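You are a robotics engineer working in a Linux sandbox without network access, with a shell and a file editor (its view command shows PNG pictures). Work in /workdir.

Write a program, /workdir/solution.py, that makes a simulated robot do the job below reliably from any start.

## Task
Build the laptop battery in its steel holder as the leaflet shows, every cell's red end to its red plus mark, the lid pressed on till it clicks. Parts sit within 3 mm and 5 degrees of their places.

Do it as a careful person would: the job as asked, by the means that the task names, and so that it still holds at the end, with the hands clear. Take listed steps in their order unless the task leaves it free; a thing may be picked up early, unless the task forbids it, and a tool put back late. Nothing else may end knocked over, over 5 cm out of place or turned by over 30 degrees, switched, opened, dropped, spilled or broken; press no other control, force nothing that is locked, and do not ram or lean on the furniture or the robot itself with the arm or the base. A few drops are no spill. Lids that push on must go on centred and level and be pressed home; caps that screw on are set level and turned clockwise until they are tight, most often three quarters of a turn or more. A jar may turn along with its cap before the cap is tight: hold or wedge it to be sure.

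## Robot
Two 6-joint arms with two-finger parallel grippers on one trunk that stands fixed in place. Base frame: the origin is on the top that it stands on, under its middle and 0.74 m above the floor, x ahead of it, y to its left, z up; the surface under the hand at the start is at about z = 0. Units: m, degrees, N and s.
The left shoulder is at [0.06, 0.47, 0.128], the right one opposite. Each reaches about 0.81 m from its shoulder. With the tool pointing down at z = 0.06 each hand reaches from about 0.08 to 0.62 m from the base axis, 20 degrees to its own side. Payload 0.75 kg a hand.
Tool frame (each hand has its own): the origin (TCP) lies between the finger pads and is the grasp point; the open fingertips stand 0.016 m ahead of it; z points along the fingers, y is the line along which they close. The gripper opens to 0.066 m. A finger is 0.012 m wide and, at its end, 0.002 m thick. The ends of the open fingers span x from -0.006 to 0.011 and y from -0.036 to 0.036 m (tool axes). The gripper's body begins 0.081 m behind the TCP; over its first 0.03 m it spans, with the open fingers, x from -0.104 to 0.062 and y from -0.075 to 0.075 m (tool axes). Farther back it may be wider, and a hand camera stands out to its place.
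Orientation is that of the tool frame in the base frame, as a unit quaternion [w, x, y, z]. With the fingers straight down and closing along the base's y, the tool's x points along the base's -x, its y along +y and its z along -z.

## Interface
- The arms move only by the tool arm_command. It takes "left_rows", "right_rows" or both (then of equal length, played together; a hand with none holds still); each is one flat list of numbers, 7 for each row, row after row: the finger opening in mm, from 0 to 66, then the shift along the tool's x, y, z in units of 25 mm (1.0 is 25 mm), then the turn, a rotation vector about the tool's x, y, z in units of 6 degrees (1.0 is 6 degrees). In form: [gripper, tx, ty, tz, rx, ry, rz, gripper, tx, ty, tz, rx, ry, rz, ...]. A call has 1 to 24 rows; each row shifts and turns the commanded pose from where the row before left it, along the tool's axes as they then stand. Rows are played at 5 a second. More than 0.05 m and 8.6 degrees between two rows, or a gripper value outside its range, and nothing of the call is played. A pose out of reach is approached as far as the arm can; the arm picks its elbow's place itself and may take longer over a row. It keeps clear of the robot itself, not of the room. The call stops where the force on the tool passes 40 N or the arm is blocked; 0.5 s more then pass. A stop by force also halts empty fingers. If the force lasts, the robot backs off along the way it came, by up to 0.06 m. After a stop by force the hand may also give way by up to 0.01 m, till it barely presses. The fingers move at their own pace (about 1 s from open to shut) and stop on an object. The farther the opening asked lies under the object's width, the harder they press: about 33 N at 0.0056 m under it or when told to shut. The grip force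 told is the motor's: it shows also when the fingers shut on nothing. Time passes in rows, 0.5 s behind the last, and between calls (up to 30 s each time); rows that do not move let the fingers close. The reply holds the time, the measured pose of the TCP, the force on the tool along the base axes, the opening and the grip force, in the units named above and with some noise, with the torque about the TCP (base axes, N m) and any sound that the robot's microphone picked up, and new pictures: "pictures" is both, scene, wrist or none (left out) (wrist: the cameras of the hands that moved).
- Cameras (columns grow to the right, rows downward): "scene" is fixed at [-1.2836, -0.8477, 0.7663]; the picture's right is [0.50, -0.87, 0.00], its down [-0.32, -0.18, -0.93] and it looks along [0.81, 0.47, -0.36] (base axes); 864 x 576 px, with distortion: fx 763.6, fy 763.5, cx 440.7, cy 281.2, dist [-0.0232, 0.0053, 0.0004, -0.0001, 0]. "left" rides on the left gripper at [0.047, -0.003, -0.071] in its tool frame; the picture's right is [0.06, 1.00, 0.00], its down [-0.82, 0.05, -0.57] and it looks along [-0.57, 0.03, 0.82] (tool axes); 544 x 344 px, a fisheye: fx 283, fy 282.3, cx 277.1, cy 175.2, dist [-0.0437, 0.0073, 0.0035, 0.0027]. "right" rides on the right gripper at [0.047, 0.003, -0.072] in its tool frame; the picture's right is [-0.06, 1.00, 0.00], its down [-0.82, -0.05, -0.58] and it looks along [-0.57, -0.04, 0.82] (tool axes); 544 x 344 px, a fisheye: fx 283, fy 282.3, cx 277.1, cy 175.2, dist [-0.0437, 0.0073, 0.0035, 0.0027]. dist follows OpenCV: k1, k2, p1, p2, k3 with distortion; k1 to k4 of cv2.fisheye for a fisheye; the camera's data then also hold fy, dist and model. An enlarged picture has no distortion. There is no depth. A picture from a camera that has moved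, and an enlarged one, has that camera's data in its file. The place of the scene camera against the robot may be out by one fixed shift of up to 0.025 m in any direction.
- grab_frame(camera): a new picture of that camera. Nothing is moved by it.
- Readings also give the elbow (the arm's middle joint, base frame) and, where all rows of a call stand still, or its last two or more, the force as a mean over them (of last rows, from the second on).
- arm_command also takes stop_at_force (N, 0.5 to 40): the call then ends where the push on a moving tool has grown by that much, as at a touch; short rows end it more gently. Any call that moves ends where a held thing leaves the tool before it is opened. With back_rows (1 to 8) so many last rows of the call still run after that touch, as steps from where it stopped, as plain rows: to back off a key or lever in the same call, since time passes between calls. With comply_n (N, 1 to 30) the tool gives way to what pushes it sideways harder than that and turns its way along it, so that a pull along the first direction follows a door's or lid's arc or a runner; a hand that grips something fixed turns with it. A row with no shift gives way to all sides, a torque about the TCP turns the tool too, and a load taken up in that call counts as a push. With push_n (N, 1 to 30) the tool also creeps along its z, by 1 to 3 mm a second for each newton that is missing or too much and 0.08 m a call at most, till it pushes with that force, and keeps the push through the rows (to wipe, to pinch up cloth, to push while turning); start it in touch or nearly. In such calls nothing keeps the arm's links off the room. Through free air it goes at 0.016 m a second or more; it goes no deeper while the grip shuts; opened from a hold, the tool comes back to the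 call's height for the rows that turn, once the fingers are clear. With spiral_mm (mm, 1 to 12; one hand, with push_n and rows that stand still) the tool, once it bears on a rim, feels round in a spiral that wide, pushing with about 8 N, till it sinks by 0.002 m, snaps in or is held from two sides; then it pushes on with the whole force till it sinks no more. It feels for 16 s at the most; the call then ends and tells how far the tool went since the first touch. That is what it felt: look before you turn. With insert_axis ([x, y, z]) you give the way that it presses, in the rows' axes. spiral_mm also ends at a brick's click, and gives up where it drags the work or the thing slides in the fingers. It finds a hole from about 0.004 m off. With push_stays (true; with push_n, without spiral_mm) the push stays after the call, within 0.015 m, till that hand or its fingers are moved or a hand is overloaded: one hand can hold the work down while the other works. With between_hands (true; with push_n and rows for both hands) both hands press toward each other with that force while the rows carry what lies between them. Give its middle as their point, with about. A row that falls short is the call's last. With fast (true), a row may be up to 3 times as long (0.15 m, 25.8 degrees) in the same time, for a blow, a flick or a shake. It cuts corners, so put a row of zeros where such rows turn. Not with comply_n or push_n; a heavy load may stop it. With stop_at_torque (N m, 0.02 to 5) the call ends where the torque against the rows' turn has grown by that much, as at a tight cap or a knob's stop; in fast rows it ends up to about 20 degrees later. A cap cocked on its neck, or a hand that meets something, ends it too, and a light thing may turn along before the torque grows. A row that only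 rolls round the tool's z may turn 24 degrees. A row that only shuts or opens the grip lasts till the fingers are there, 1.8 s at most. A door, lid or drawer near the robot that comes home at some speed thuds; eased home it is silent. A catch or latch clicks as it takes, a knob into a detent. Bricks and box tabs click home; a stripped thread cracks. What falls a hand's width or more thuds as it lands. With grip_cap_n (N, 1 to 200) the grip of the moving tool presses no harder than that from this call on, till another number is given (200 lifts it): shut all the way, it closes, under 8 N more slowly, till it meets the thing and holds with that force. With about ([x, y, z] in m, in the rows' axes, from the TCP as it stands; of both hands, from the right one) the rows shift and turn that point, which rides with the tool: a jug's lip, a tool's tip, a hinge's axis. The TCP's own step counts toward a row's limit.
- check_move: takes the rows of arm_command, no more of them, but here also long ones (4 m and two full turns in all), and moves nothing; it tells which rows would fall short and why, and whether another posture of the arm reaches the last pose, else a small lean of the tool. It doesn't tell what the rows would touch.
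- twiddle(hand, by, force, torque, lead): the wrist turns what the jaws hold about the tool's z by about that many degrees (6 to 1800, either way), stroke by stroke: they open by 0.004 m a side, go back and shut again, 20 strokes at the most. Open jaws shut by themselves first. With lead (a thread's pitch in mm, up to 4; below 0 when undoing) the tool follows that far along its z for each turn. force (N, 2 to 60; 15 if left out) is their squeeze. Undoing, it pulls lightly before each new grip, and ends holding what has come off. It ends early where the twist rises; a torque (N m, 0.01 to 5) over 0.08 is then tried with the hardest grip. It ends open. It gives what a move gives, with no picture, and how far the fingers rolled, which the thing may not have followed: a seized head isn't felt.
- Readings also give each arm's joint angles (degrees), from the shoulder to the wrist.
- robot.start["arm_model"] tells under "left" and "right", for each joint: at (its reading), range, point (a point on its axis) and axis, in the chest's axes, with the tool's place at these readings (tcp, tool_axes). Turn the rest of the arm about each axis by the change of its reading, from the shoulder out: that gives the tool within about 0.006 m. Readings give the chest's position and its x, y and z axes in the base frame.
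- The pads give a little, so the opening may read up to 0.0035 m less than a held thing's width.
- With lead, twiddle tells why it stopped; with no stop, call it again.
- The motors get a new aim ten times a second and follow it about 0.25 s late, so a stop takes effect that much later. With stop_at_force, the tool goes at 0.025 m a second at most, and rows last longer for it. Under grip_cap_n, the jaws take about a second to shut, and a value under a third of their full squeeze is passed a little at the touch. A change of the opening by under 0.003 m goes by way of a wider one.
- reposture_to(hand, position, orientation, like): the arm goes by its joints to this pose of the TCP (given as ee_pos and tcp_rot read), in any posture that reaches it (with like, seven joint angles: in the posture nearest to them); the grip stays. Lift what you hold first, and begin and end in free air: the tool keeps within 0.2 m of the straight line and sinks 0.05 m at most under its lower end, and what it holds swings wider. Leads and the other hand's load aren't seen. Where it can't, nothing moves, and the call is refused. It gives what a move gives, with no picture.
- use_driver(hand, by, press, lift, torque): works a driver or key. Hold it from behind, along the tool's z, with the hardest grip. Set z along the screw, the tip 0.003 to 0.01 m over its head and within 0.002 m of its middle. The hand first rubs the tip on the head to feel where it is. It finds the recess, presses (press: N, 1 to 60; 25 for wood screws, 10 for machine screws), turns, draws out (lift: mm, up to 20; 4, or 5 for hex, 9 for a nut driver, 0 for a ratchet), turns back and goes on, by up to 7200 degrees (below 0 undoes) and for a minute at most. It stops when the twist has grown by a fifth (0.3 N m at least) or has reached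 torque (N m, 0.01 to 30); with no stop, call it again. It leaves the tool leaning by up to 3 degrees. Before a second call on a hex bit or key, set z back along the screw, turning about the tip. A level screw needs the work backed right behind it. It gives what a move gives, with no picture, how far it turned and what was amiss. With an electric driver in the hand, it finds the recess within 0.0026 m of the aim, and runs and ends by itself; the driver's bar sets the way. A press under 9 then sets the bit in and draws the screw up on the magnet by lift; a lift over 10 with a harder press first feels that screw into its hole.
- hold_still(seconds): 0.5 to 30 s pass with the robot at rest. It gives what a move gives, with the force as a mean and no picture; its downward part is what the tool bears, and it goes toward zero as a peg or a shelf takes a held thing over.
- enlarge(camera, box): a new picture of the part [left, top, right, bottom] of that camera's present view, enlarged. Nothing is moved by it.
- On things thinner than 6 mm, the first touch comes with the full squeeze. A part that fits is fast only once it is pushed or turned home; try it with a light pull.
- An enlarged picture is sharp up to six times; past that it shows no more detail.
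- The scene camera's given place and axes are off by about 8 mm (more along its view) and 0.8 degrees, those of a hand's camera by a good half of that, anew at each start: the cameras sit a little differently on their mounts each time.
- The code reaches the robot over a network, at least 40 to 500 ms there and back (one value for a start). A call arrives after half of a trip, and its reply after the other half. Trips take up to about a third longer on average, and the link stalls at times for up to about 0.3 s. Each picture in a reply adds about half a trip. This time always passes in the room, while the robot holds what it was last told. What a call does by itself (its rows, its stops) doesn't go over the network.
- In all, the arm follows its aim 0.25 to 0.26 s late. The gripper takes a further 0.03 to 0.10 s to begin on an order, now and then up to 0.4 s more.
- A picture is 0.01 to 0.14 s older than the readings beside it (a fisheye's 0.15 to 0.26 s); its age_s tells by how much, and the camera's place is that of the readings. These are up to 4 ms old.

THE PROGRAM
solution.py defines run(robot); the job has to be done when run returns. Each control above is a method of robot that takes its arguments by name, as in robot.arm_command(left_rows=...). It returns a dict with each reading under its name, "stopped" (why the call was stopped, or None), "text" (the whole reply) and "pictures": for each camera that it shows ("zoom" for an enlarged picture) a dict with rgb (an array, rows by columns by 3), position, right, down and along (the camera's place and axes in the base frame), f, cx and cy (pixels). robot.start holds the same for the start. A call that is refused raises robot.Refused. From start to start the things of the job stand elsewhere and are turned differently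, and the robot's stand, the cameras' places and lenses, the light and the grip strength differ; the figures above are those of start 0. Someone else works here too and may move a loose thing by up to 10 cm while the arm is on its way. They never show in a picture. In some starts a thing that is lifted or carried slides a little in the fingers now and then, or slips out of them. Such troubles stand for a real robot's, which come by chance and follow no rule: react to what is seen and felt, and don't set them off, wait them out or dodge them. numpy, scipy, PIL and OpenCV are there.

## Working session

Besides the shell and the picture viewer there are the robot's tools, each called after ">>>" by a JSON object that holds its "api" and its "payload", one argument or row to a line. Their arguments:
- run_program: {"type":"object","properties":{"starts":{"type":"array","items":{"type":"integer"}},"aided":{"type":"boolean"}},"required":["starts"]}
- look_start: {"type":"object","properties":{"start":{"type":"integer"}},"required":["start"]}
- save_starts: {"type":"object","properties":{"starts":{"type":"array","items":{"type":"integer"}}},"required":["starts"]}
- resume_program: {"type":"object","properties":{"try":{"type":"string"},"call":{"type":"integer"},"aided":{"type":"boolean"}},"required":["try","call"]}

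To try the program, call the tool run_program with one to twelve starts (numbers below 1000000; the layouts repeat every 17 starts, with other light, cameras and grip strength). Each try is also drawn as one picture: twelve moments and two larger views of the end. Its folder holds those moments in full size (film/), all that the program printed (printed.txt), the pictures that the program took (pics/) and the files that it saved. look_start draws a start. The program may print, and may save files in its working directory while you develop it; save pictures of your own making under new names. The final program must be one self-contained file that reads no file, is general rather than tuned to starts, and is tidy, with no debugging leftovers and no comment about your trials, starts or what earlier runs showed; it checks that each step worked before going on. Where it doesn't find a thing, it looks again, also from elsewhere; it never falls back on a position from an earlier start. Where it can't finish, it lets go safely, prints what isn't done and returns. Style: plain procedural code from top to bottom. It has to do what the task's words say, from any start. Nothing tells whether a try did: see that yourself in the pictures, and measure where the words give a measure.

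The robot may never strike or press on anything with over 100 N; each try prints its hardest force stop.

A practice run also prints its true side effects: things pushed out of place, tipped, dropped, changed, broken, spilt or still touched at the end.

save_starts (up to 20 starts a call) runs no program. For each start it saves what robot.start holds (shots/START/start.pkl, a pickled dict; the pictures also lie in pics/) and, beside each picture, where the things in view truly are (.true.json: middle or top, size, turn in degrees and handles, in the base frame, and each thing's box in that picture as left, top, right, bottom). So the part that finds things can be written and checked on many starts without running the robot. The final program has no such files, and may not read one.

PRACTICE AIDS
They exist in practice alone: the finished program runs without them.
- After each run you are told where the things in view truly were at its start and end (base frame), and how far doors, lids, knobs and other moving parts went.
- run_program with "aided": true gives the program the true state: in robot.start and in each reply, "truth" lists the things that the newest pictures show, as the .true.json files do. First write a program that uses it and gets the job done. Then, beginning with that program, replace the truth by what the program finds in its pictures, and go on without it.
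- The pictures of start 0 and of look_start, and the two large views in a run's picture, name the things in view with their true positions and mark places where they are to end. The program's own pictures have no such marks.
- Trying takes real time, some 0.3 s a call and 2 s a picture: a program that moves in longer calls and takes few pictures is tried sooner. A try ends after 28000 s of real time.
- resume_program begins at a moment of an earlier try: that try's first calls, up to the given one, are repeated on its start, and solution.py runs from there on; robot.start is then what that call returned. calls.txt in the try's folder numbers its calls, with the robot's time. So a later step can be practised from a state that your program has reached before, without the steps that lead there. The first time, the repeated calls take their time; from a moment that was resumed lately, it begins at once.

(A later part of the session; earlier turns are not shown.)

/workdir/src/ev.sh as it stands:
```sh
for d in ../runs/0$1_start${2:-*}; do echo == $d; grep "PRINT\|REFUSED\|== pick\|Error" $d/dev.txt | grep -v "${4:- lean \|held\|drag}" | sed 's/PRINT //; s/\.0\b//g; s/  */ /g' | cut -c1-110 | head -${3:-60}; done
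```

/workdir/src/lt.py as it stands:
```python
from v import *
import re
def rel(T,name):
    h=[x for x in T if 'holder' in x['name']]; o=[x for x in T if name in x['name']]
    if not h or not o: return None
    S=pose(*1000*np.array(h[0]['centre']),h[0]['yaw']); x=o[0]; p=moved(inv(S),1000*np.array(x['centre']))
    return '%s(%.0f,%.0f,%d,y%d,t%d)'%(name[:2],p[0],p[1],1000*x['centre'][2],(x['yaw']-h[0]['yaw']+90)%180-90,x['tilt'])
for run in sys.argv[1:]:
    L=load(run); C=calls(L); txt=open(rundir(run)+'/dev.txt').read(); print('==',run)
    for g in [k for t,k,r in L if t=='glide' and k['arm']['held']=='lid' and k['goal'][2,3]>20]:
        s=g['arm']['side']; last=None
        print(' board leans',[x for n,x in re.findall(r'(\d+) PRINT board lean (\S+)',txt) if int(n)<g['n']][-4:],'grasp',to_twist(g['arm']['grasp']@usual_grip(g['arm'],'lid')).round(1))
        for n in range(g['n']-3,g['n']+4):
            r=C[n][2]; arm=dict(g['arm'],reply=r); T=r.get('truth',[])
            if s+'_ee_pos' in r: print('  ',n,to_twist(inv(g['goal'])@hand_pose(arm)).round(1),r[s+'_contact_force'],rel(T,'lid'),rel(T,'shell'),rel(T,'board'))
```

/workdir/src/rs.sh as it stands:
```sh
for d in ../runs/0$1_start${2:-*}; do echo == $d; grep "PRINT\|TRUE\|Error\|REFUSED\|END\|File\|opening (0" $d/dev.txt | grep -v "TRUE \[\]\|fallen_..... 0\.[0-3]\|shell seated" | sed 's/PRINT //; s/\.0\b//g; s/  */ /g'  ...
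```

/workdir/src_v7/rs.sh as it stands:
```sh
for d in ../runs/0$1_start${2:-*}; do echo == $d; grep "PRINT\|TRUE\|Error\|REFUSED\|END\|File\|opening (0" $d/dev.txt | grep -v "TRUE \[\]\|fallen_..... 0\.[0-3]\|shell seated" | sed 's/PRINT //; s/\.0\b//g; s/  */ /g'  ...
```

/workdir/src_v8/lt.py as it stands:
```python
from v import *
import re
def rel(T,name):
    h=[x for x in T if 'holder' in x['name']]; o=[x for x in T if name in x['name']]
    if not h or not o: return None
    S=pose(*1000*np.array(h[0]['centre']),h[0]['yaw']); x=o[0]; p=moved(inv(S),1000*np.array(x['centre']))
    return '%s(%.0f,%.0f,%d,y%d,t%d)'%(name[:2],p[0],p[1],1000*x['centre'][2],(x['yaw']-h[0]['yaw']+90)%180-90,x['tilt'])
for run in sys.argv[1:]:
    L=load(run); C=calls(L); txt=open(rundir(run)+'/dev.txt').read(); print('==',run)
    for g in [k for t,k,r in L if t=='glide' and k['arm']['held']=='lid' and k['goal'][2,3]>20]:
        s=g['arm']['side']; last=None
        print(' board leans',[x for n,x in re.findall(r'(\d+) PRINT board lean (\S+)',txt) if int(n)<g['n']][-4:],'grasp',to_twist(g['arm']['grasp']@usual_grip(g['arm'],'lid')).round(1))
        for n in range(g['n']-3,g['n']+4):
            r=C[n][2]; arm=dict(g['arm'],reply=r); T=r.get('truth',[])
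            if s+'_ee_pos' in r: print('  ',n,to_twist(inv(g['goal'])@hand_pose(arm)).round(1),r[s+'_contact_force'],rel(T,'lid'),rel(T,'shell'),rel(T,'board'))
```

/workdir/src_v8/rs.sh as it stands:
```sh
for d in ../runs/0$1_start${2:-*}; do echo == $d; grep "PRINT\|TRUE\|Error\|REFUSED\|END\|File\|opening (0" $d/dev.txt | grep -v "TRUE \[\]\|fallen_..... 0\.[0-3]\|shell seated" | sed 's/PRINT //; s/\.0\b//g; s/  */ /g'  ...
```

```bash
cd /workdir/src; head -60 ../runs/045_start72/dev.txt | cut -c1-220; cat raw.py v.py; ls ../runs/045_start72/pics | head -40
```

```text
6 match ('blue', 'yellow') [(1.0, 150, 10, -75)] 0.7s
12 PRINT trouble the holder is not where it was seen | 
15 match ('blue', 'yellow') [(0.55, 62, 27, -75)] 0.7s
17 match ('blue', 'yellow') [(0.6, 62, 27, -75)] 0.7s
19 match ('blue', 'yellow') [(0.82, 62, 27, -75)] 0.9s
24 TEXT None left hand out of reach, approached as far as the arm can: row 2 (row 2: the arm would meet the robot's body; short by 0.007 m and 0.0 degrees)
28 TEXT None left hand out of reach, approached as far as the arm can: row 1 (row 1: the arm would meet the robot's body; short by 0.02 m and 0.0 degrees)
32 TEXT None left hand out of reach, approached as far as the arm can: row 1 (row 1: the arm would meet the robot's body; short by 0.001 m and 6.0 degrees)
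35 PRINT trouble the left camera does not show its fingers | 
38 match ('blue', 'yellow') [(0.57, 65, 20, -78)] 0.7s
40 match ('blue', 'yellow') [(0.58, 65, 22, -78)] 0.8s
42 match ('blue', 'yellow') [(0.81, 65, 22, -78)] 0.8s
47 TEXT None left hand out of reach, approached as far as the arm can: row 2 (row 2: the arm would meet the robot's body; short by 0.015 m and 0.0 degrees)
51 TEXT None left hand out of reach, approached as far as the arm can: row 1 (row 1: the arm would meet the robot's body; short by 0.02 m and 1.0 degrees)
55 TEXT None left hand out of reach, approached as far as the arm can: row 1 (row 1: the arm would meet the robot's body; short by 0.002 m and 7.0 degrees)
58 PRINT trouble the left camera does not show its fingers | 
61 match ('blue', 'yellow') [(0.55, 62, 25, -75)] 0.8s
63 match ('blue', 'yellow') [(0.59, 65, 25, -75)] 0.7s
65 match ('blue', 'yellow') [(0.8, 62, 25, -75)] 0.8s
70 TEXT None left hand out of reach, approached as far as the arm can: row 2 (row 2: the arm would meet the robot's body; short by 0.009 m and 0.0 degrees)
74 TEXT None left hand out of reach, approached as far as the arm can: row 1 (row 1: the arm would meet the robot's body; short by 0.02 m and 0.0 degrees)
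78 TEXT None left hand out of reach, approached as far as the arm can: row 1 (row 1: the arm would meet the robot's body; short by 0.001 m and 5.0 degrees)
81 PRINT trouble the left camera does not show its fingers | 
84 match ('blue', 'yellow') [(0.54, 65, 25, -75)] 0.7s
86 match ('blue', 'yellow') [(0.57, 65, 27, -75)] 0.7s
88 match ('blue', 'yellow') [(0.78, 65, 25, -75)] 0.8s
93 TEXT None left hand out of reach, approached as far as the arm can: row 2 (row 2: the arm would meet the robot's body; short by 0.009 m and 0.0 degrees)
97 TEXT None left hand out of reach, approached as far as the arm can: row 1 (row 1: the arm would meet the robot's body; short by 0.022 m and 1.0 degrees)
101 TEXT None left hand out of reach, approached as far as the arm can: row 1 (row 1: the arm would meet the robot's body; short by 0.002 m and 7.0 degrees)
104 PRINT trouble the left camera does not show its fingers | 
107 match ('blue', 'yellow') [(0.54, 62, 27, -75)] 0.6s
109 match ('blue', 'yellow') [(0.58, 62, 27, -75)] 0.7s
111 match ('blue', 'yellow') [(0.81, 62, 27, -75)] 0.9s
116 TEXT None left hand out of reach, approached as far as the arm can: row 2 (row 2: the arm would meet the robot's body; short by 0.01 m and 0.0 degrees)
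120 TEXT None left hand out of reach, approached as far as the arm can: row 1 (row 1: the arm would meet the robot's body; short by 0.022 m and 0.0 degrees)
124 TEXT None left hand out of reach, approached as far as the arm can: row 1 (row 1: the arm would meet the robot's body; short by 0.002 m and 6.0 degrees)
127 PRINT trouble the left camera does not show its fingers | 
127 PRINT Stopped, as the left camera does not show its fingers. Not done: shell, plate 1, plate 2, board, cell 1, cell 2, cell 3, cell 4, cell 5, cell 6, lid, pressing the lid on | 
128 END sh pl pl bo ce ce ce ce ce ce li
from v import *
ims=[]
for a in sys.argv[1:]:
    if ':' in a: run=a; L=load(run)
    else:
        for f in sorted(f for f in FILES[run] if f.startswith(f'{int(a.rstrip("z")):03d}_') and (not a.endswith('z') or 'zoom' in f)):
            ims.append(bright(cv2.imread(rundir(run)+'/pics/'+FILES[run][f])[...,::-1],f'{run} {a}'))
ims.sort(key=lambda i:i.shape[0]); sheet(ims,min(3,len(ims)))
import os; os.environ['OMP_NUM_THREADS']=os.environ['OPENBLAS_NUM_THREADS']='1'
from main import *
import main, pickle, sys, glob
np.set_printoptions(precision=2,suppress=True,linewidth=200)
def rundir(run):
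    a,b=run.split(':'); return f'/workdir/runs/{int(a):03d}_start{b}'
def load(run):
    out=[]
    with open(rundir(run)+'/log.pkl','rb') as f:
        while True:
            try: out.append(pickle.load(f))
            except (EOFError,pickle.UnpicklingError): break
    files=sorted((os.path.basename(f) for f in glob.glob(rundir(run)+'/pics/*.png')),key=lambda f:int(f.split('_')[0]))
    mine=[p['file'] for t,k,r in calls(out)[1:] for p in r.get('pictures',{}).values()]
    FILES[run]={}
    for cam in ('left','right','zoom','scene'):
        m=[f for f in mine if cam in f]; g=[f for f in files if cam in f]
        FILES[run].update(zip(m,g[len(g)-len(m):]))
    return out
FILES={}
def calls(L): return [l for l in L if l[0] not in('measure','match','arm','glide','note')]
def fill(run,view):
    for p in view['pictures']: p['rgb']=cv2.imread(rundir(run)+'/pics/'+FILES[run][p['file']])[...,::-1].copy()
    return view
def sheet(ims,cols,out='m1.png',scale=1):
    w=max(i.shape[1] for i in ims); rows=[]
    for k in range(0,len(ims),cols):
        g=ims[k:k+cols]; W=np.zeros((max(i.shape[0] for i in g),w*cols,3),np.uint8)
        for j,i in enumerate(g): W[:i.shape[0],j*w:j*w+i.shape[1]]=i
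        rows.append(W)
    W=np.vstack(rows)
    if scale!=1: W=cv2.resize(W,None,fx=scale,fy=scale,interpolation=cv2.INTER_AREA if scale<1 else cv2.INTER_CUBIC)
    cv2.imwrite('/workdir/pics/'+out,W[...,::-1])
def bright(rgb,label):
    im=np.ascontiguousarray((255*(rgb/255)**.65).astype(np.uint8)); cv2.putText(im,label,(3,14),0,.5,(255,255,0),1,cv2.LINE_AA); return im
def overlay(im,p,view,things,names):
    lens=inv(view['camera']); others=view['others']+[(lens@things[n],SHAPES[kind(n)]) for n in things if n not in names]
    b=outline(p,lens,[(things[n],SHAPES[kind(n)]) for n in names],others)
    if len(b['points'])<2: return
    find_edges(b,4); ok=(b['clear']>.2)&(norm(b['edges']-b['pixels'],axis=1)<1.6)
    for q,o in zip(b['pixels'],ok): cv2.circle(im,tuple(np.round(q*16).astype(int)),12,(0,255,0) if o else (255,0,255),-1,cv2.LINE_AA,4)
def images(run,ns,L=None):
    L=L or load(run); ims=[]
    for n in ns:
        for f in sorted(f for f in FILES[run] if f.startswith(f'{n:03d}_')):
            im=bright(cv2.imread(rundir(run)+'/pics/'+FILES[run][f])[...,::-1],f'{run} {n}'); done=set()
            for t,k,r in L[::-1]:
                if t=='measure':
                    for p in k['view']['pictures']:
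                        if p['file']==os.path.basename(f) and not set(k['names'])<=done:
                            if not done: things=k['after']
                            fill(run,k['view']); overlay(im,p,k['view'],things,[m for m in k['names'] if m not in done and m in things]); done|=set(k['names'])
            ims.append(im)
    return ims
if __name__=='__main__':
    ims=[]
    for a in sys.argv[1:]:
        if ':' in a: run=a; L=load(run)
        elif '-' in a: ims+=images(run,range(int(a.split('-')[0]),int(a.split('-')[1])+1),L)
        else: ims+=images(run,[int(a)],L)
    ims.sort(key=lambda i:i.shape[0]); sheet(ims,min(3,len(ims)))
000_left.json
000_left.png
000_right.json
000_right.png
000_scene.json
000_scene.png
008_left.json
008_left.png
010_left.json
010_left.png
011_zoom.json
011_zoom.png
012_left.json
012_left.png
015_left.json
015_left.png
019_left.json
019_left.png
022_left.json
022_left.png
024_left.json
024_left.png
027_left.json
027_left.png
028_zoom.json
028_zoom.png
029_left.json
029_left.png
031_left.json
031_left.png
033_zoom.json
033_zoom.png
034_left.json
034_left.png
036_left.json
036_left.png
037_zoom.json
037_zoom.png
038_left.json
038_left.png
```

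```bash
cd /workdir/src; python3 -W ignore raw.py 45:72 8 9 21 22 25 26 29 30 33; cat ../runs/045_start72/calls.txt | head -36 | cut -c1-100
```

```text
1 4.5 s arm_command
2 9.9 s arm_command
3 11.1 s arm_command
4 13.6 s arm_command
5 16.0 s arm_command
6 17.1 s arm_command
7 19.6 s arm_command
8 20.6 s arm_command
9 20.8 s enlarge
10 22.3 s arm_command
11 24.2 s arm_command
12 25.2 s arm_command
13 30.5 s arm_command
14 33.0 s arm_command
15 34.0 s arm_command
16 36.4 s arm_command
17 37.5 s arm_command
18 39.9 s arm_command
19 40.9 s arm_command
20 44.0 s arm_command
21 45.1 s arm_command
22 45.3 s enlarge
23 46.8 s arm_command
24 48.3 s arm_command
25 49.4 s arm_command
26 49.6 s enlarge
27 51.1 s arm_command
28 52.6 s arm_command
29 53.6 s arm_command
30 53.8 s enlarge
31 55.4 s arm_command
32 57.0 s arm_command
33 58.0 s arm_command
34 58.2 s enlarge
35 59.8 s arm_command
36 65.6 s arm_command
```

View /workdir/pics/m1.png

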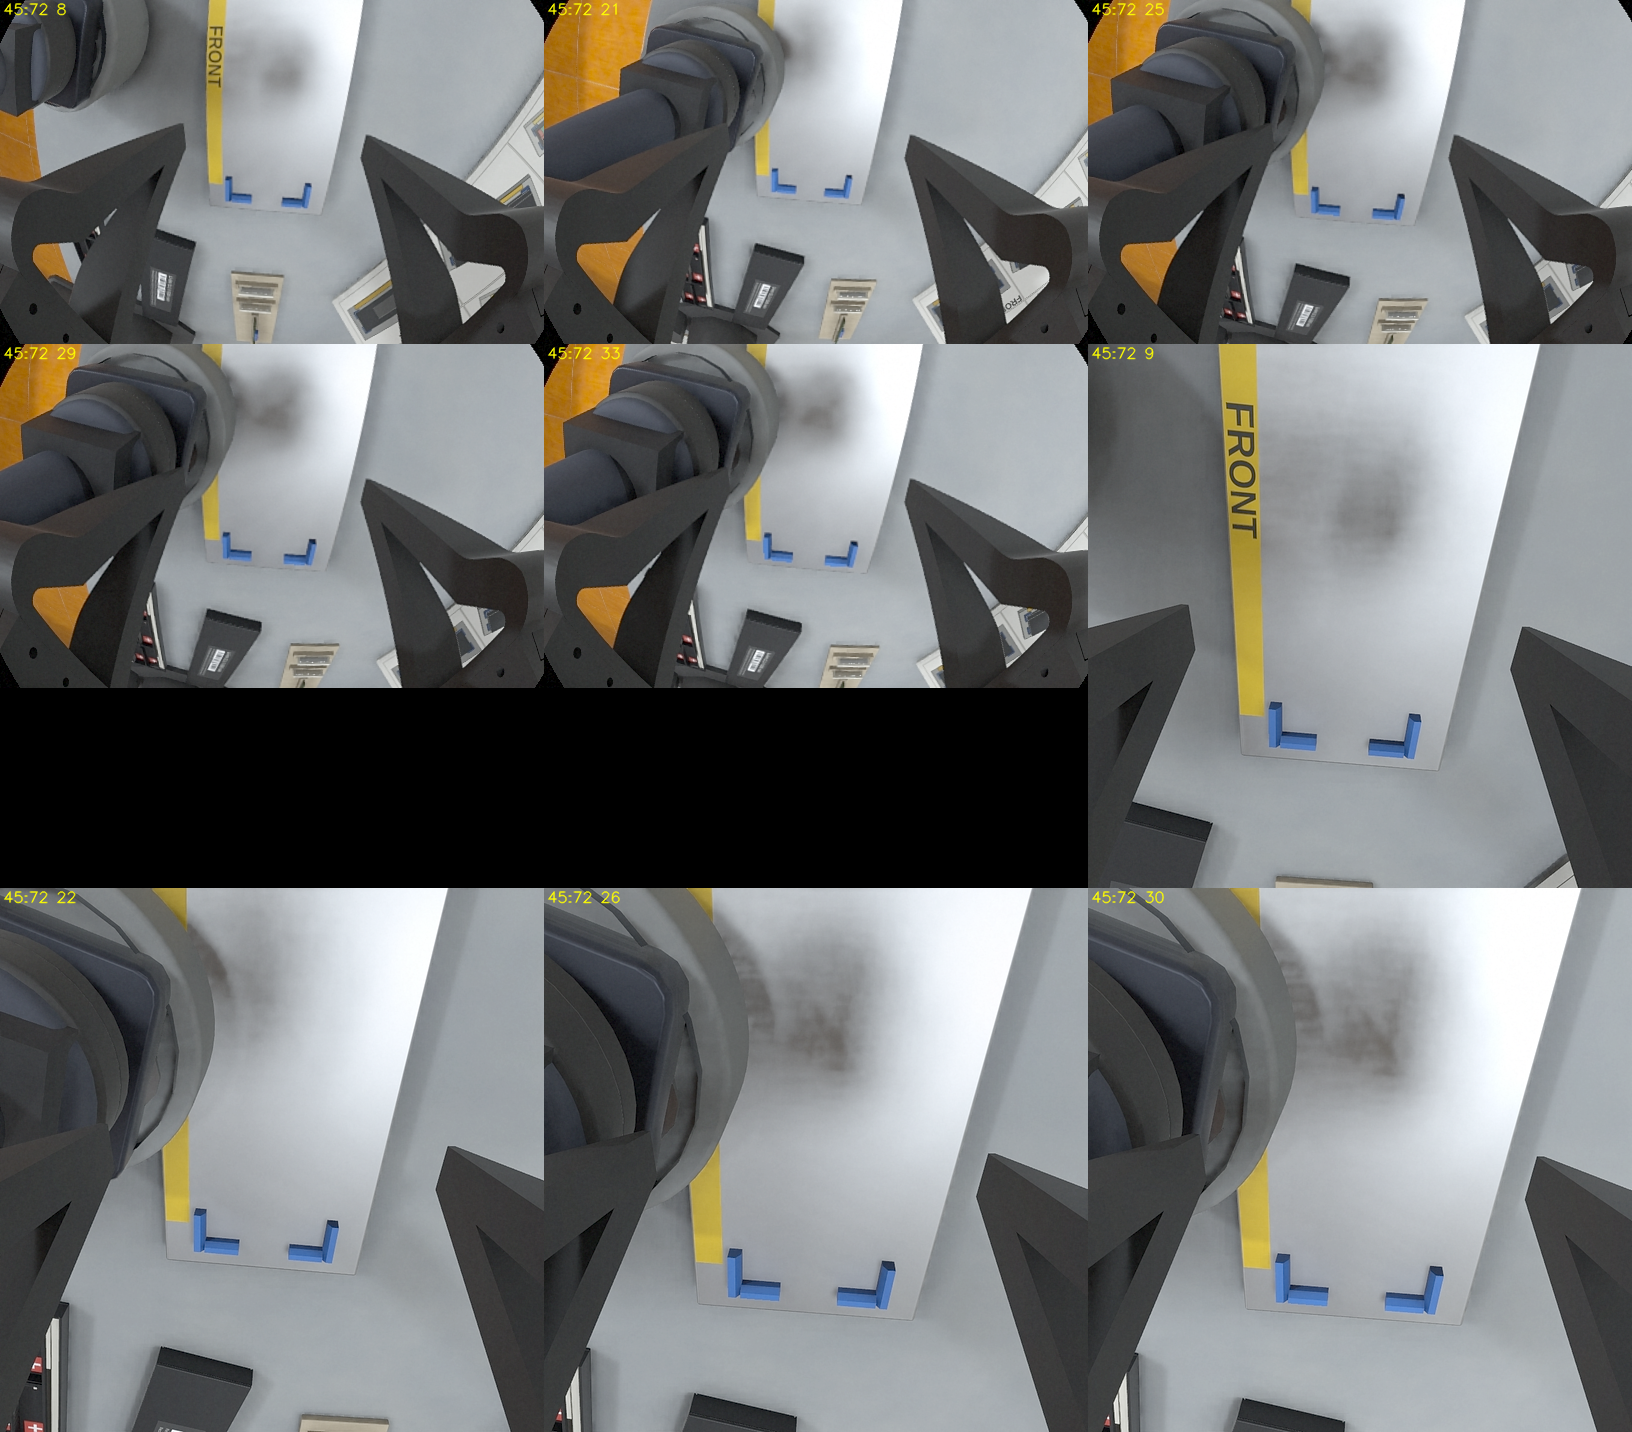

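```bash
cd /workdir/src; sh ev.sh 45 83 100 "held\|drag" | tail -32; grep -n "before press\|upright\|END" ../runs/045_start83/dev.txt | cut -c1-250
```

```text
653 plate 1 lean 0.5 | (1,1,z23,t0)
658 plate 1 lean 0.4 | (1,1,z23,t0)
659 == pick cell 3 left roll -0 d=226 t= 1043
717 cell 3 seated [-0. 0.3 0.1 0. -1.1 0.1] 0.7 | (0,0,z23,t0)
718 == pick cell 4 left roll 0 d=208 t= 1128.9
756 == pick cell 4 left roll 0 d=260 t= 1192
812 cell 4 seated [-0. -0.3 0.7 -0. 0.7 0.2] 1.1 | (0,-1,z23,t114)
812 plate 2 lean 0.2 | (-0,-1,z23,t0)
814 == pick cell 5 left roll 7 d=181 t= 1276.7
852 == pick cell 5 left roll -0 d=192 t= 1341.5
907 cell 5 seated [-0. -0.4 0.1 0. 0. -0. ] 0.1 | (-0,-2,z23,t68)
907 plate 1 lean 0.3 | (0,-1,z23,t0)
910 == pick cell 6 left roll 14 d=158 t= 1423.6
966 cell 6 seated [-0. -0.4 5.1 0. 8.5 0.1] 10 | (-2,-1,z28,t15)
967 == pick cell 6 left roll 0 d=392 t= 1505.1
1027 cell 6 seated [-0. -0.3 -0.6 -0. -1.4 -0.2] 0.2 | (-1,-1,z23,t11)
1030 board lean 6.6 | (1,2,z22,t7)
1063 board pushed [-2.7 -9.2 27.5] | (0,1,z23,t6)
1069 board lean -1.2 | (0,1,z23,t0)
1072 plate 1 lean 0.2 | (-0,-0,z23,t0)
1075 plate 2 lean -0.1 | (-0,1,z23,t0)
1078 == pick lid right roll 0 d=230 t= 1669
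1118 == pick lid right roll 0 d=241 t= 1735.4
1158 lid release -0 -0.2 -0.05 9.6 | (0,0,z37,t1)
1164 lid seated [-0.4 0.2 1.3 -0.6 -0.1 -0. ] 1.7 | (-0,-1,z29,t0)
1268 trouble the lid has not clicked | 
1375 trouble the lid has not clicked | 
1480 trouble the lid has not clicked | 
1587 trouble the lid has not clicked | 
1687 trouble the lid has not clicked | 
1794 trouble the lid has not clicked | 
1794 Stopped, as the lid has not clicked. Not done: pressing the lid on | 
617:1075 upright sh(-0,-1,z18,t0) pl(-0,-0,z23,t0) pl(-0,1,z23,t0) bo(0,1,z23,t0) ce(-1,-1,z23,t0) ce(-0,-1,z23,t11) ce(-1,-0,z23,t0) ce(-0,0,z23,t122) ce(-0,-1,z23,t68) ce(-1,-1,z23,t11) li
672:1164 before press sh(-0,-1,z18,t0) pl(-0,-0,z22,t0) pl(-0,1,z22,t0) bo(0,1,z22,t0) ce(-1,-1,z23,t0) ce(-0,-1,z23,t11) ce(-1,-0,z23,t0) ce(-0,0,z23,t122) ce(-0,-1,z23,t68) ce(-1,-1,z23,t11) li(-0,-1,z29,t0)
681:1268 before press sh(-1,0,z18,t0) pl(-0,1,z22,t0) pl(-0,1,z22,t0) bo(-0,3,z22,t5) ce(-0,0,z23,t0) ce(-1,-0,z23,t11) ce(-1,1,z23,t0) ce(-0,0,z23,t124) ce(-1,-0,z23,t68) ce(-1,-0,z23,t11) li(-1,0,z29,t0)
689:1375 before press sh(-1,0,z18,t0) pl(-0,1,z22,t0) pl(-0,1,z22,t0) bo(-0,3,z22,t7) ce(-0,0,z23,t0) ce(-1,-0,z23,t11) ce(-1,1,z23,t0) ce(-0,0,z23,t124) ce(-1,-0,z23,t68) ce(-1,-0,z23,t11) li(-1,0,z29,t0)
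697:1480 before press sh(-1,0,z18,t0) pl(-0,1,z22,t0) pl(-0,1,z22,t0) bo(-0,3,z22,t7) ce(-1,-1,z23,t1) ce(-1,-0,z23,t11) ce(-1,1,z23,t0) ce(-0,0,z23,t124) ce(-1,-0,z23,t68) ce(-1,-0,z23,t11) li(-1,0,z29,t0)
705:1587 before press sh(-1,0,z18,t0) pl(-0,1,z22,t0) pl(-0,1,z22,t0) bo(-0,3,z22,t7) ce(-1,-1,z23,t1) ce(-1,-0,z23,t11) ce(-1,1,z23,t0) ce(-0,0,z23,t124) ce(-1,-0,z23,t68) ce(-1,-0,z23,t11) li(-1,0,z29,t0)
713:1687 before press sh(0,0,z18,t0) pl(1,-0,z22,t0) pl(0,-0,z22,t0) bo(1,2,z22,t7) ce(0,-1,z23,t0) ce(-0,-1,z23,t11) ce(-1,-0,z23,t0) ce(1,-0,z23,t123) ce(-0,-1,z23,t68) ce(0,-1,z23,t11) li(0,0,z29,t0)
722:1796 END sh(0,0,z18,t0) pl(-0,-0,z22,t0) pl(-0,1,z22,t0) bo(1,2,z22,t7) ce(0,-1,z23,t0) ce(-0,-1,z23,t11) ce(-1,1,z23,t0) ce(-0,0,z23,t123) ce(-0,-1,z23,t68) ce(-1,-0,z23,t11) li(-1,0,z29,t0)
```

```bash
cd /workdir/src; sh ev.sh 45 81 24 "drag"; sh rs.sh 45 77 50
```

```text
== ../runs/045_start81
55 == pick shell right roll 0 d=248 t= 126.3
108 shell seated [-0.8 0.8 -0.5 0.5 -0.1 -0. ] -0 | (-0,0,z18,t0)
108 == pick plate 1 right roll 0 d=286 t= 201.5
190 plate 1 seated [-0. 0.2 -0. 1.5 -0.5 0.1] 0.5 | (1,-0,z23,t0)
190 plate 1 lean 0.2 | (1,-0,z23,t0)
190 == pick plate 2 right roll 0 d=253 t= 307.9
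217 induced skew -4
241 plate 2 seated [-0. -1.9 -0.4 8.9 -0.5 -0.1] 2.7 | (6,-5,z25,t90)
242 == pick board right roll 0 d=188 t= 377.4
307 board seated [-0.2 0.4 0.2 -3.6 -0.2 -0. ] 0.5 | (1,3,z22,t7)
307 plate 2 lean 1.1 | (6,-5,z25,t90)
310 plate 2 lean -0.1 | (6,-5,z25,t90)
312 == pick cell 1 left roll -0 d=268 t= 68.4
359 cell 1 held [ 0.8 1.9 9.5 1.5 0.5 -0.2] | (1,2,z32,t1)
365 cell 1 seated [-0. 1.8 4.5 -0. 7.1 -3.9] 8.5 | (1,2,z28,t9)
366 == pick cell 1 left roll 0 d=535 t= 547.7
416 cell 1 held [ 2.7 2.2 10.8 0.2 -0.3 0.4] | (5,2,z33,t4)
445 cell 1 held [ 1.8 1.5 11.2 0.8 0.1 0.3] | (2,1,z33,t4)
477 cell 1 held [ 1.4 1.4 10.9 1.4 0.1 0.1] | (1,1,z33,t4)
483 cell 1 seated [ 0. 4.2 10.5 0. -1.2 -1. ] 11.2 | (1,3,z32,t12)
484 == pick cell 1 left roll 0 d=535 t= 690.8
537 cell 1 held [ 1.9 0.7 10. 1. 0.2 0.1] | (1,0,z33,t19)
543 cell 1 seated [ 0. 3.2 10.2 0. -2. -1.9] 11.3 | (1,2,z32,t49)
544 == pick cell 1 left roll 0 d=535 t= 761.4
== ../runs/045_start77
77 opening (0,) 54 32.9
134 opening (0,) 2.6 32.9
137 trouble stopped in row 3 (left hand): the held thing left the tool; the commanded pose is now the measured one | 
159 TRUE [([-1, 170, 14], 98, 0)] 1s
166 TRUE [([-1, 170, 14], 98, 0)] 1s
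256 opening (0,) 9.6 33.5
256 trouble plate 1 was not gripped | 
279 TRUE [([-1, 173, 14], 98, 0)] 1s
279 fallen_plate 0.43 [-31. 191. 4. 0. 0. -83.] [-0.02 -0.03 1. ] | 
286 TRUE [([-1, 173, 14], 98, 0)] 1s
321 fallen_plate 0.43 [ 217. -305. 6. 0. 0. -15.] [0.03 0.07 1. ] | 
379 opening (0,) 0 22.9
379 trouble plate 1 was not gripped | 
402 TRUE [([-2, 173, 14], 98, 0)] 1s
409 TRUE [([-2, 173, 14], 98, 0)] 1s
494 opening (0,) 9.6 33
494 trouble plate 1 was not gripped | 
517 TRUE [([-2, 176, 14], 97, 0)] 1s
517 fallen_plate 0.45 [-31. 194. 3. 0. 0. -83.] [ 0.01 -0.04 1. ] | 
524 TRUE [([-2, 176, 14], 97, 0)] 1s
579 trouble plate 1 is not where it was seen | 
629 TRUE [([-2, 176, 14], 97, 0)] 1s
629 fallen_plate 0.43 [-31. 194. 3. 0. 0. -83.] [ 0.01 -0.11 0.99] | 
636 TRUE [([-2, 176, 14], 97, 0)] 1s
643 TRUE [([-2, 176, 14], 97, 0)] 1s
643 fallen_plate 0.4 [ -18. 189. 20. -0. -0. -173.] [0.05 0.43 0.9 ] | 
690 opening (0,) 9.6 33
690 trouble plate 1 was not gripped | 
692 Stopped, as plate 1 was not gripped. Not done: plate 1, plate 2, board, cell 1, cell 2, cell 3, cell 4, cell 5, cell
694 END sh(-1,0,z18,t0) pl pl bo ce ce ce ce ce ce li
```

```bash
cd /workdir/src; sed -n '672,690p' ../runs/045_start83/dev.txt | cut -c1-200; cat pt.py; python3 -W ignore pt.py 45:83 2>&1 | head -60
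```

```text
1164 before press sh(-0,-1,z18,t0) pl(-0,-0,z22,t0) pl(-0,1,z22,t0) bo(0,1,z22,t0) ce(-1,-1,z23,t0) ce(-0,-1,z23,t11) ce(-1,-0,z23,t0) ce(-0,0,z23,t122) ce(-0,-1,z23,t68) ce(-1,-1,z23,t11) li(-0,-1,z2
1183 TEXT None heard: snap
1183 glide 18 steps h=1.7 [ 0.4 -0.1  1.7  0.2 -0.7  0.3] [-0.3 -6.3  3.6]
1195 slide 6 steps [0.6 3.3 2.6] [-0.6 -2.9  0.1]
1218 glide 21 steps h=1.7 [-0.   0.8  1.7 -0.9 -1.  -0.2] [-1.3 -1.6  4.5]
1230 slide 6 steps [0.8 2.6 3.4] [-0.6 -2.7 -0.3]
1254 glide 22 steps h=1.7 [-0.1  0.2  1.7 -0.2 -1.4 -0. ] [-0.1  1.2  4.2]
1267 slide 7 steps [0.7 4.5 2.8] [-0.7 -4.5 -0.8]
1268 PRINT trouble the lid has not clicked | 
1268 before press sh(-1,0,z18,t0) pl(-0,1,z22,t0) pl(-0,1,z22,t0) bo(-0,3,z22,t5) ce(-0,0,z23,t0) ce(-1,-0,z23,t11) ce(-1,1,z23,t0) ce(-0,0,z23,t124) ce(-1,-0,z23,t68) ce(-1,-0,z23,t11) li(-1,0,z29,t0
1288 glide 19 steps h=1.9 [ 0.2  0.7  1.9 -0.5 -0.9  0.1] [-0.3 -2.4  3. ]
1299 slide 5 steps [0.7 2.6 2. ] [-0.8 -4.  -0.5]
1323 glide 22 steps h=1.8 [ 0.3 -0.7  1.8 -1.  -1.4 -0. ] [-0.5 -0.6  7.3]
1336 slide 7 steps [0.5 1.9 2.4] [-0.9 -1.9 -0.1]
1361 glide 23 steps h=1.7 [-0.2  0.8  1.7 -0.5 -1.8 -0.1] [0.4 0.1 6.9]
1374 slide 7 steps [0.7 3.2 2.2] [-0.2 -5.1 -0.6]
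1375 PRINT trouble the lid has not clicked | 
1375 before press sh(-1,0,z18,t0) pl(-0,1,z22,t0) pl(-0,1,z22,t0) bo(-0,3,z22,t7) ce(-0,0,z23,t0) ce(-1,-0,z23,t11) ce(-1,1,z23,t0) ce(-0,0,z23,t124) ce(-1,-0,z23,t68) ce(-1,-0,z23,t11) li(-1,0,z29,t0
1395 glide 19 steps h=1.7 [-0.5 -0.1  1.7 -0.6 -0.4  0.1] [-1.  -0.1  2.7]
import sys; A=sys.argv[1:]; sys.argv[1:]=[]
from lt import *
for run in A:
    L=load(run); C=calls(L); print('==',run)
    g=[k for t,k,r in L if t=='glide'][-1]; s=g['arm']['side']
    for n in range(g['n']-1,g['n']+7):
        r=C[n][2]; arm=dict(g['arm'],reply=r); T=r.get('truth',[])
        print('  ',n,C[n][1].get('push_n',''),to_twist(inv(g['goal'])@hand_pose(arm))[:3].round(1),r[s+'_contact_force'],rel(T,'lid'),rel(T,'shell'),rel(T,'board'),str(r.get('heard',''))[:10])
== 45:83
   1779  [ 1.5 -0.9  3. ] [0.6, 1.6, 0.7] li(-1,0,29,y0,t0) sh(-1,0,18,y0,t0) bo(-0,22,22,y0,t7) 
   1780  [ 1.2 -0.8  1.9] [-0.4, 0.9, 3.1] li(-1,0,29,y0,t0) sh(-1,0,18,y0,t0) bo(-0,22,22,y0,t7) 
   1781 10 [ 1.1 -0.4  2.1] [0.6, 4.2, 11.2] li(-1,0,29,y0,t0) sh(0,0,18,y0,t0) bo(-0,22,22,y0,t7) 
   1782 19 [ 0.1 -0.4  2. ] [0.4, 4.5, 19.8] li(0,0,29,y0,t0) sh(0,0,18,y0,t0) bo(1,22,22,y0,t6) 
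   1783 24 [-0.2 -0.   1.9] [0.5, 6.1, 27.6] li(0,0,29,y0,t0) sh(1,-0,18,y0,t0) bo(1,22,22,y0,t6) 
   1784 30 [-0.3  0.2  2.2] [1.0, 7.1, 36.0] li(0,0,29,y0,t0) sh(1,-0,18,y0,t0) bo(1,22,22,y0,t6) 
   1785 8 [-0.2  0.4  1.9] [0.1, -3.2, 12.5] li(0,0,29,y0,t0) sh(1,-0,18,y0,t0) bo(2,22,22,y0,t7) 
   1786 1 [0.3 0.  2. ] [-1.4, -6.0, 3.9] li(0,0,29,y0,t0) sh(0,0,18,y0,t0) bo(1,22,22,y0,t7) 
```

```bash
cd /workdir/src; awk '$1>=134 && $1<=256' ../runs/045_start77/dev.txt | grep -v "measure \(cell\|lid\|rack\)" | cut -c1-170 | head -50; grep -i "plate" ../runs/045_start77/printed.txt | head; ls ../runs/045_start77
```

```text
134 opening (0,) 2.6 32.9
137 TEXT stopped in row 3 (left hand): the held thing left the tool; the commanded pose is now the measured one stopped in row 3 (left hand): the held thing left the tool
137 PRINT trouble stopped in row 3 (left hand): the held thing left the tool; the commanded pose is now the measured one | 
138 opening (30,) 30.0 0.1
141 measure holder 2 0.98 [-0.8  0.2 -0.2 -0.1 -0.1 -0.1] 0.3s
141 measure holder 1 0.98 [ 0.1 -0.2 -0.   0.  -0.   0. ] 0.1s
141 measure shell 1 0.99 [-0.1  0.2 -0.   0.  -0.  -0. ] 0.2s
152 match ('black',) [(0.86, 97, 240, 84), (0.75, -72, 442, -12), (0.63, 60, 422, -5), (0.58, 165, -67, -66)] 0.7s
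152 match ('tan',) [(0.83, -7, 212, -84), (0.29, 10, 82, -81), (0.29, 25, 215, 99), (0.27, -40, 207, -57)] 0.7s
152 match ('green', 'red') [(0.03, 167, -97, 0), (0.03, 172, -112, 36), (0.03, 220, -97, 180), (0.03, 215, -80, -140), (0.03, 185, -122, 72), (0.03, 202, -72, -111), (0.0
152 match ('pale',) [(0.55, -26, 195, 119), (0.37, -33, 185, 24), (0.29, -51, 165, 89)] 0.4s
159 TRUE [([-1.0, 170.0, 14.0], 98.0, 0)] 1s
159 PRINT fallen_plate 0.26 [-26. 181.  23.   0.   0. 118.] [ 0.05 -0.62  0.78] | 
166 TRUE [([-1.0, 170.0, 14.0], 98.0, 0)] 1s
166 PRINT fallen_plate 0.37 [-19. 181.  11.   0.   0.  12.] [ 0.4  -0.22  0.89] | 
170 measure holder 2 0.97 [-0.5  0.3  0.2 -0.2  0.1 -0. ] 0.4s
170 measure holder 1 0.94 [ 0.  -0.2  0.   0.  -0.  -0. ] 0.1s
170 measure shell 1 0.99 [-0.   0.3 -0.   0.   0.   0.1] 0.2s
181 match ('black',) [(0.77, -87, -450, -165), (0.67, 45, -427, -174), (0.56, 167, -52, -69), (0.43, 120, 80, -72)] 0.8s
181 match ('tan',) [(0.59, 162, -277, -15), (0.55, 142, -362, 165), (0.47, 7, 147, 99), (0.46, 150, -325, -15)] 0.7s
181 match ('green', 'red') [(1.0, 175, -377, 165), (0.99, 102, -255, -15), (0.99, 200, -280, 165), (0.97, 77, -352, 165), (0.95, 190, -330, -15), (0.95, 90, -302, 168), (
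181 match ('pale',) [(0.44, 139, -340, -15), (0.44, 156, -295, -9), (0.3, 149, -282, -81)] 0.4s
183 TEXT None right hand out of reach, approached as far as the arm can: row 7 (row 7: the arm would meet the robot's body; short by 0.012 m and 0.0 degrees)
188 TRUE [] 1s
188 PRINT fallen_plate 0.21 [ 142. -334.   14.    0.    0.  -19.] [-0.02 -0.74  0.68] | 
194 TRUE [] 1s
194 PRINT fallen_plate 0.21 [ 174. -292.    0.    0.    0.  -18.] [-0.    0.62  0.78] | 
200 TRUE [] 1s
200 PRINT fallen_plate 0.21 [ 131. -291.    2.    0.    0.  -89.] [-0.01 -0.74  0.67] | 
204 measure holder 2 0.94 [-0.5 -0.8 -0.8  0.1 -0.2  0.1] 0.5s
204 measure holder 1 0.96 [-0.   0.4 -0.   0.  -0.  -0. ] 0.1s
204 measure shell 1 0.93 [ 0.  -0.4  0.  -0.   0.   0. ] 0.4s
204 measure plate 1 1 0.37 [ 0.   1.9 -1.4 -1.1  0.7  0. ] 0.1s
207 measure holder 2 0.92 [-0.  -0.7 -1.   0.1 -0.1 -0.2] 0.5s
207 measure holder 1 0.96 [ 0.  0. -0.  0. -0.  0.] 0.1s
207 measure shell 1 0.89 [-0. -0. -0. -0. -0.  0.] 0.4s
207 measure plate 1 1 0.39 [-0.   1.3 -1.4  2.  -0.1  0. ] 0.1s
218 match ('black',) [(0.77, -87, -450, -165), (0.66, 45, -427, -174), (0.56, 167, -52, -69), (0.43, 120, 80, -72)] 0.7s
218 match ('tan',) [(0.59, 137, -272, 165), (0.55, 142, -362, 165), (0.47, 5, 147, -84), (0.46, 150, -325, -15)] 0.7s
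218 match ('green', 'red') [(1.0, 175, -377, 165), (0.99, 200, -280, 165), (0.98, 102, -255, -15), (0.98, 77, -352, 165), (0.95, 190, -330, -15), (0.95, 90, -305, 165), (
230 match ('black',) [(0.85, 97, 240, 84), (0.75, -67, 440, -12), (0.61, 65, 422, -3), (0.58, 165, -67, -66)] 0.7s
230 match ('tan',) [(0.82, -7, 212, -84), (0.29, 10, 82, -81), (0.29, 25, 215, 99), (0.27, -40, 207, 123)] 0.8s
230 match ('green', 'red') [(0.03, 167, -97, 0), (0.03, 172, -112, 36), (0.03, 220, -97, 180), (0.03, 147, -112, 15), (0.03, 197, -115, 162), (0.03, 215, -80, -140), (0.0
230 == pick plate 1 left roll 0 d=350 t= 410.4
254 glide 18 steps h=0.2 [-0.2 -0.2  0.2 -0.9 -0.   0.1] [-0.3 -0.6  0.1]
256 opening (0,) 9.6 33.5
256 PRINT trouble plate 1 was not gripped | 
calls.txt
dev.txt
film
film.png
log.pkl
pics
printed.txt
solution.py
```

```bash
cd /workdir/src; for d in ../runs/04[0-5]_*; do grep -h "heard" $d/dev.txt | sed 's/.*heard: //' | cut -c1-30; done | sort | uniq -c; for d in ../runs/0[34]*; do n=$(grep -c "heard: .*snap" $d/dev.txt 2>/dev/null); if [ "${n:-0}" -gt 1 ]; then echo $d $n; fi; done; python3 -W ignore raw.py 45:77 140 203 204 206 207 45:81 240 241 309 310
```

```text
     26 snap
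      1 thud
```

View /workdir/pics/m1.png

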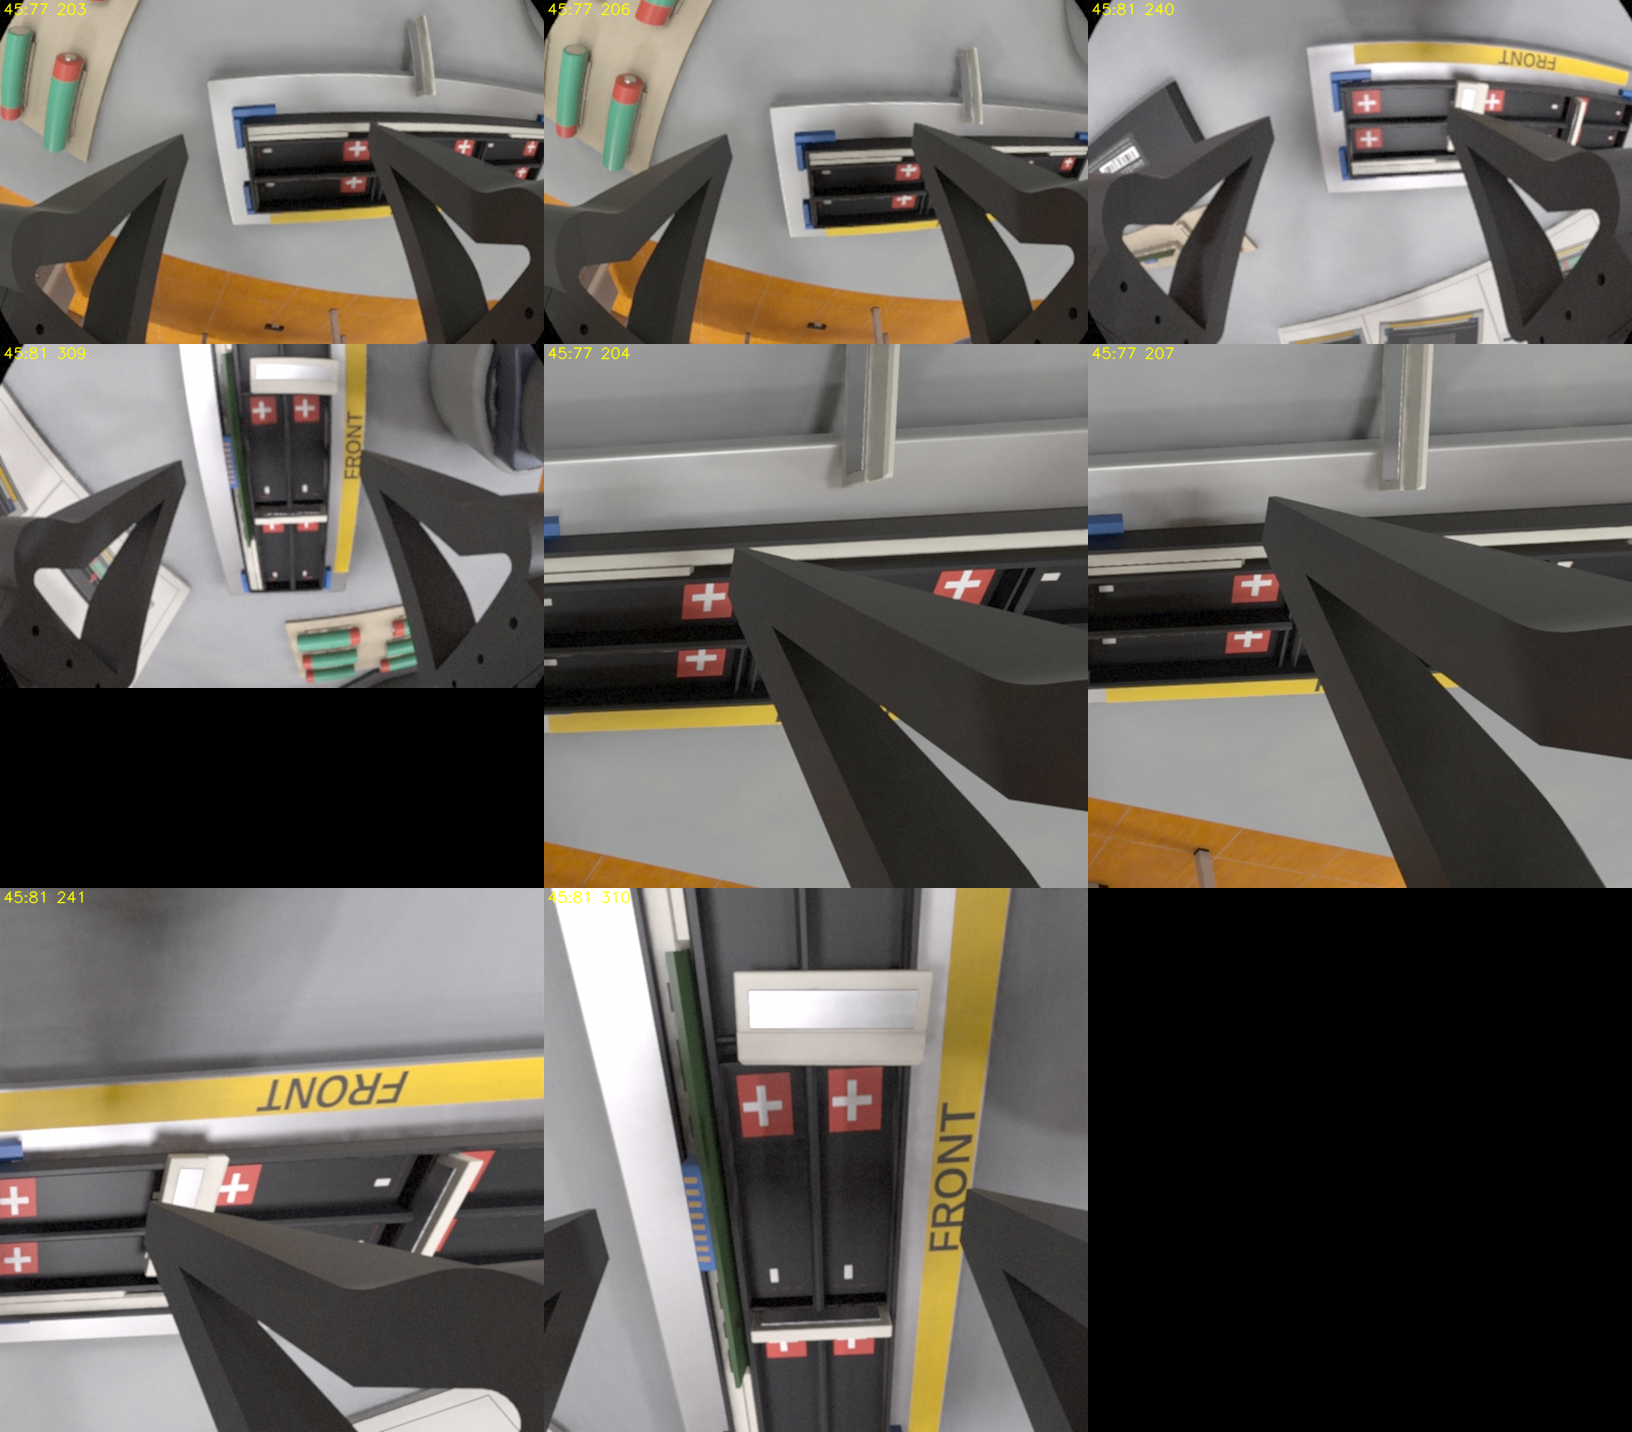

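```bash
cd /workdir/src; awk '$1>=79 && $1<=165' ../runs/045_start76/dev.txt | grep -v "measure \(cell\|lid\|rack\)\|green\|tan" | cut -c1-170 | head -50; python3 -W ignore v.py 45:76 88 90 93 95 152 154
```

```text
79 opening (66,) 66.10000000000001 0.1
79 PRINT trouble induced | 
90 match ('red', 'black') [(0.81, 152, -220, -93), (0.49, 110, -330, 72), (0.35, 135, -362, -102), (0.35, 120, -192, 89)] 1.1s
90 measure shell 1 0.20 [ 0.  0.  0.  0.  0. -0.] 0.2s
90 measure shell 1 0.93 [-1.4 -1.  -0.3 24.   0.4 -0.6] 0.2s
90 measure shell 1 0.18 [ 0.  0.  0.  0.  0. -0.] 0.2s
90 measure shell 1 0.17 [ 0.  0.  0.  0.  0. -0.] 0.2s
90 measure shell 1 0.20 [ 0.  0.  0.  0.  0. -0.] 0.2s
90 measure shell 1 0.11 [ 0.  0.  0.  0.  0. -0.] 0.2s
90 measure shell 1 0.11 [ 0.  0.  0.  0.  0. -0.] 0.2s
90 measure shell 1 0.13 [ 0.  0.  0.  0.  0. -0.] 0.2s
90 match ('black',) [(0.75, -70, -442, -168), (0.68, 87, -282, -90), (0.61, 62, -422, -174), (0.56, 140, -220, 78)] 0.8s
92 measure holder 1 1.00 [-0.1 -0.2 -0.2 -0.  -0.  -0.1] 0.2s
92 == pick shell right roll 0 d=267 t= 180.9
94 measure shell 1 0.87 [-0.7 -0.4  1.7  2.2 -0.2  0.3] 1.1s
96 measure shell 1 0.86 [ 0.5  0.   0.6  0.5 -0.4 -0. ] 0.2s
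101 glide 5 steps h=16.4 [ 0.7  0.4 16.4  0.3 -0.7  0.1] [-2.3 -1.5  6.3]
103 opening (0,) 0.0 15.8
103 PRINT trouble shell was not gripped | 
104 opening (66,) 65.4 0.2
116 match ('red', 'black') [(0.81, 152, -220, -93), (0.49, 110, -330, 72), (0.35, 137, -362, -102), (0.35, 120, -192, 89)] 1.0s
116 measure shell 1 0.20 [ 0.  0.  0.  0.  0. -0.] 0.2s
116 measure shell 1 0.30 [ 0. -0.  0.  0.  0. -0.] 0.2s
116 measure shell 1 0.31 [ 0. -0.  0.  0.  0. -0.] 0.2s
116 measure shell 1 0.14 [ 0.  0.  0.  0.  0. -0.] 0.2s
116 measure shell 1 0.17 [ 0.  0.  0.  0.  0. -0.] 0.2s
116 measure shell 1 0.15 [ 0.  0.  0.  0.  0. -0.] 0.2s
116 measure shell 1 0.10 [ 0.  0.  0.  0.  0. -0.] 0.2s
116 measure shell 1 0.13 [ 0.  0.  0.  0.  0. -0.] 0.2s
116 measure shell 1 0.18 [ 0.  0.  0.  0.  0. -0.] 0.2s
116 measure shell 1 0.30 [0. 0. 0. 0. 0. 0.] 0.2s
116 measure shell 1 0.30 [0. 0. 0. 0. 0. 0.] 0.2s
116 measure shell 1 0.28 [0. 0. 0. 0. 0. 0.] 0.2s
116 match ('black',) [(0.75, -70, -442, -168), (0.68, 87, -282, -90), (0.61, 62, -420, -174), (0.56, 140, -220, 78)] 0.7s
128 match ('red', 'black') [(0.5, 152, -150, -93), (0.34, 85, 357, -120), (0.33, 15, 407, -39), (0.27, 190, -95, -114)] 1.1s
128 measure shell 1 0.19 [ 0.  0.  0.  0.  0. -0.] 0.2s
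128 measure shell 1 0.17 [ 0. -0.  0.  0.  0. -0.] 0.2s
128 measure shell 1 0.23 [ 0. -0.  0.  0.  0. -0.] 0.2s
128 match ('black',) [(0.73, -5, 430, 171), (0.43, -152, 462, 165), (0.4, 50, 387, -33), (0.39, 127, 417, 177)] 0.8s
128 PRINT trouble shell was not found | 
139 match ('red', 'black') [(0.51, 155, -150, -93), (0.34, 87, 357, -120), (0.33, 15, 407, -39), (0.27, 120, -87, -69)] 1.0s
139 measure shell 1 0.16 [ 0.  0.  0.  0.  0. -0.] 0.2s
139 measure shell 1 0.14 [ 0.  0.  0.  0.  0. -0.] 0.2s
139 measure shell 1 0.25 [ 0. -0.  0.  0.  0. -0.] 0.2s
139 match ('black',) [(0.72, -5, 430, 171), (0.42, -152, 462, 165), (0.4, 50, 387, -33), (0.39, 127, 415, 177)] 0.7s
151 match ('red', 'black') [(0.82, 152, -220, -93), (0.49, 110, -330, 72), (0.35, 137, -362, -102), (0.35, 120, -192, 89)] 1.0s
151 measure shell 1 0.20 [ 0.  0.  0.  0.  0. -0.] 0.2s
151 measure shell 1 0.95 [-1.8 -0.8 -0.2 24.7  0.4 -0.3] 0.2s
151 measure shell 1 0.19 [ 0.  0.  0.  0.  0. -0.] 0.2s
151 measure shell 1 0.19 [ 0.  0.  0.  0.  0. -0.] 0.2s
```

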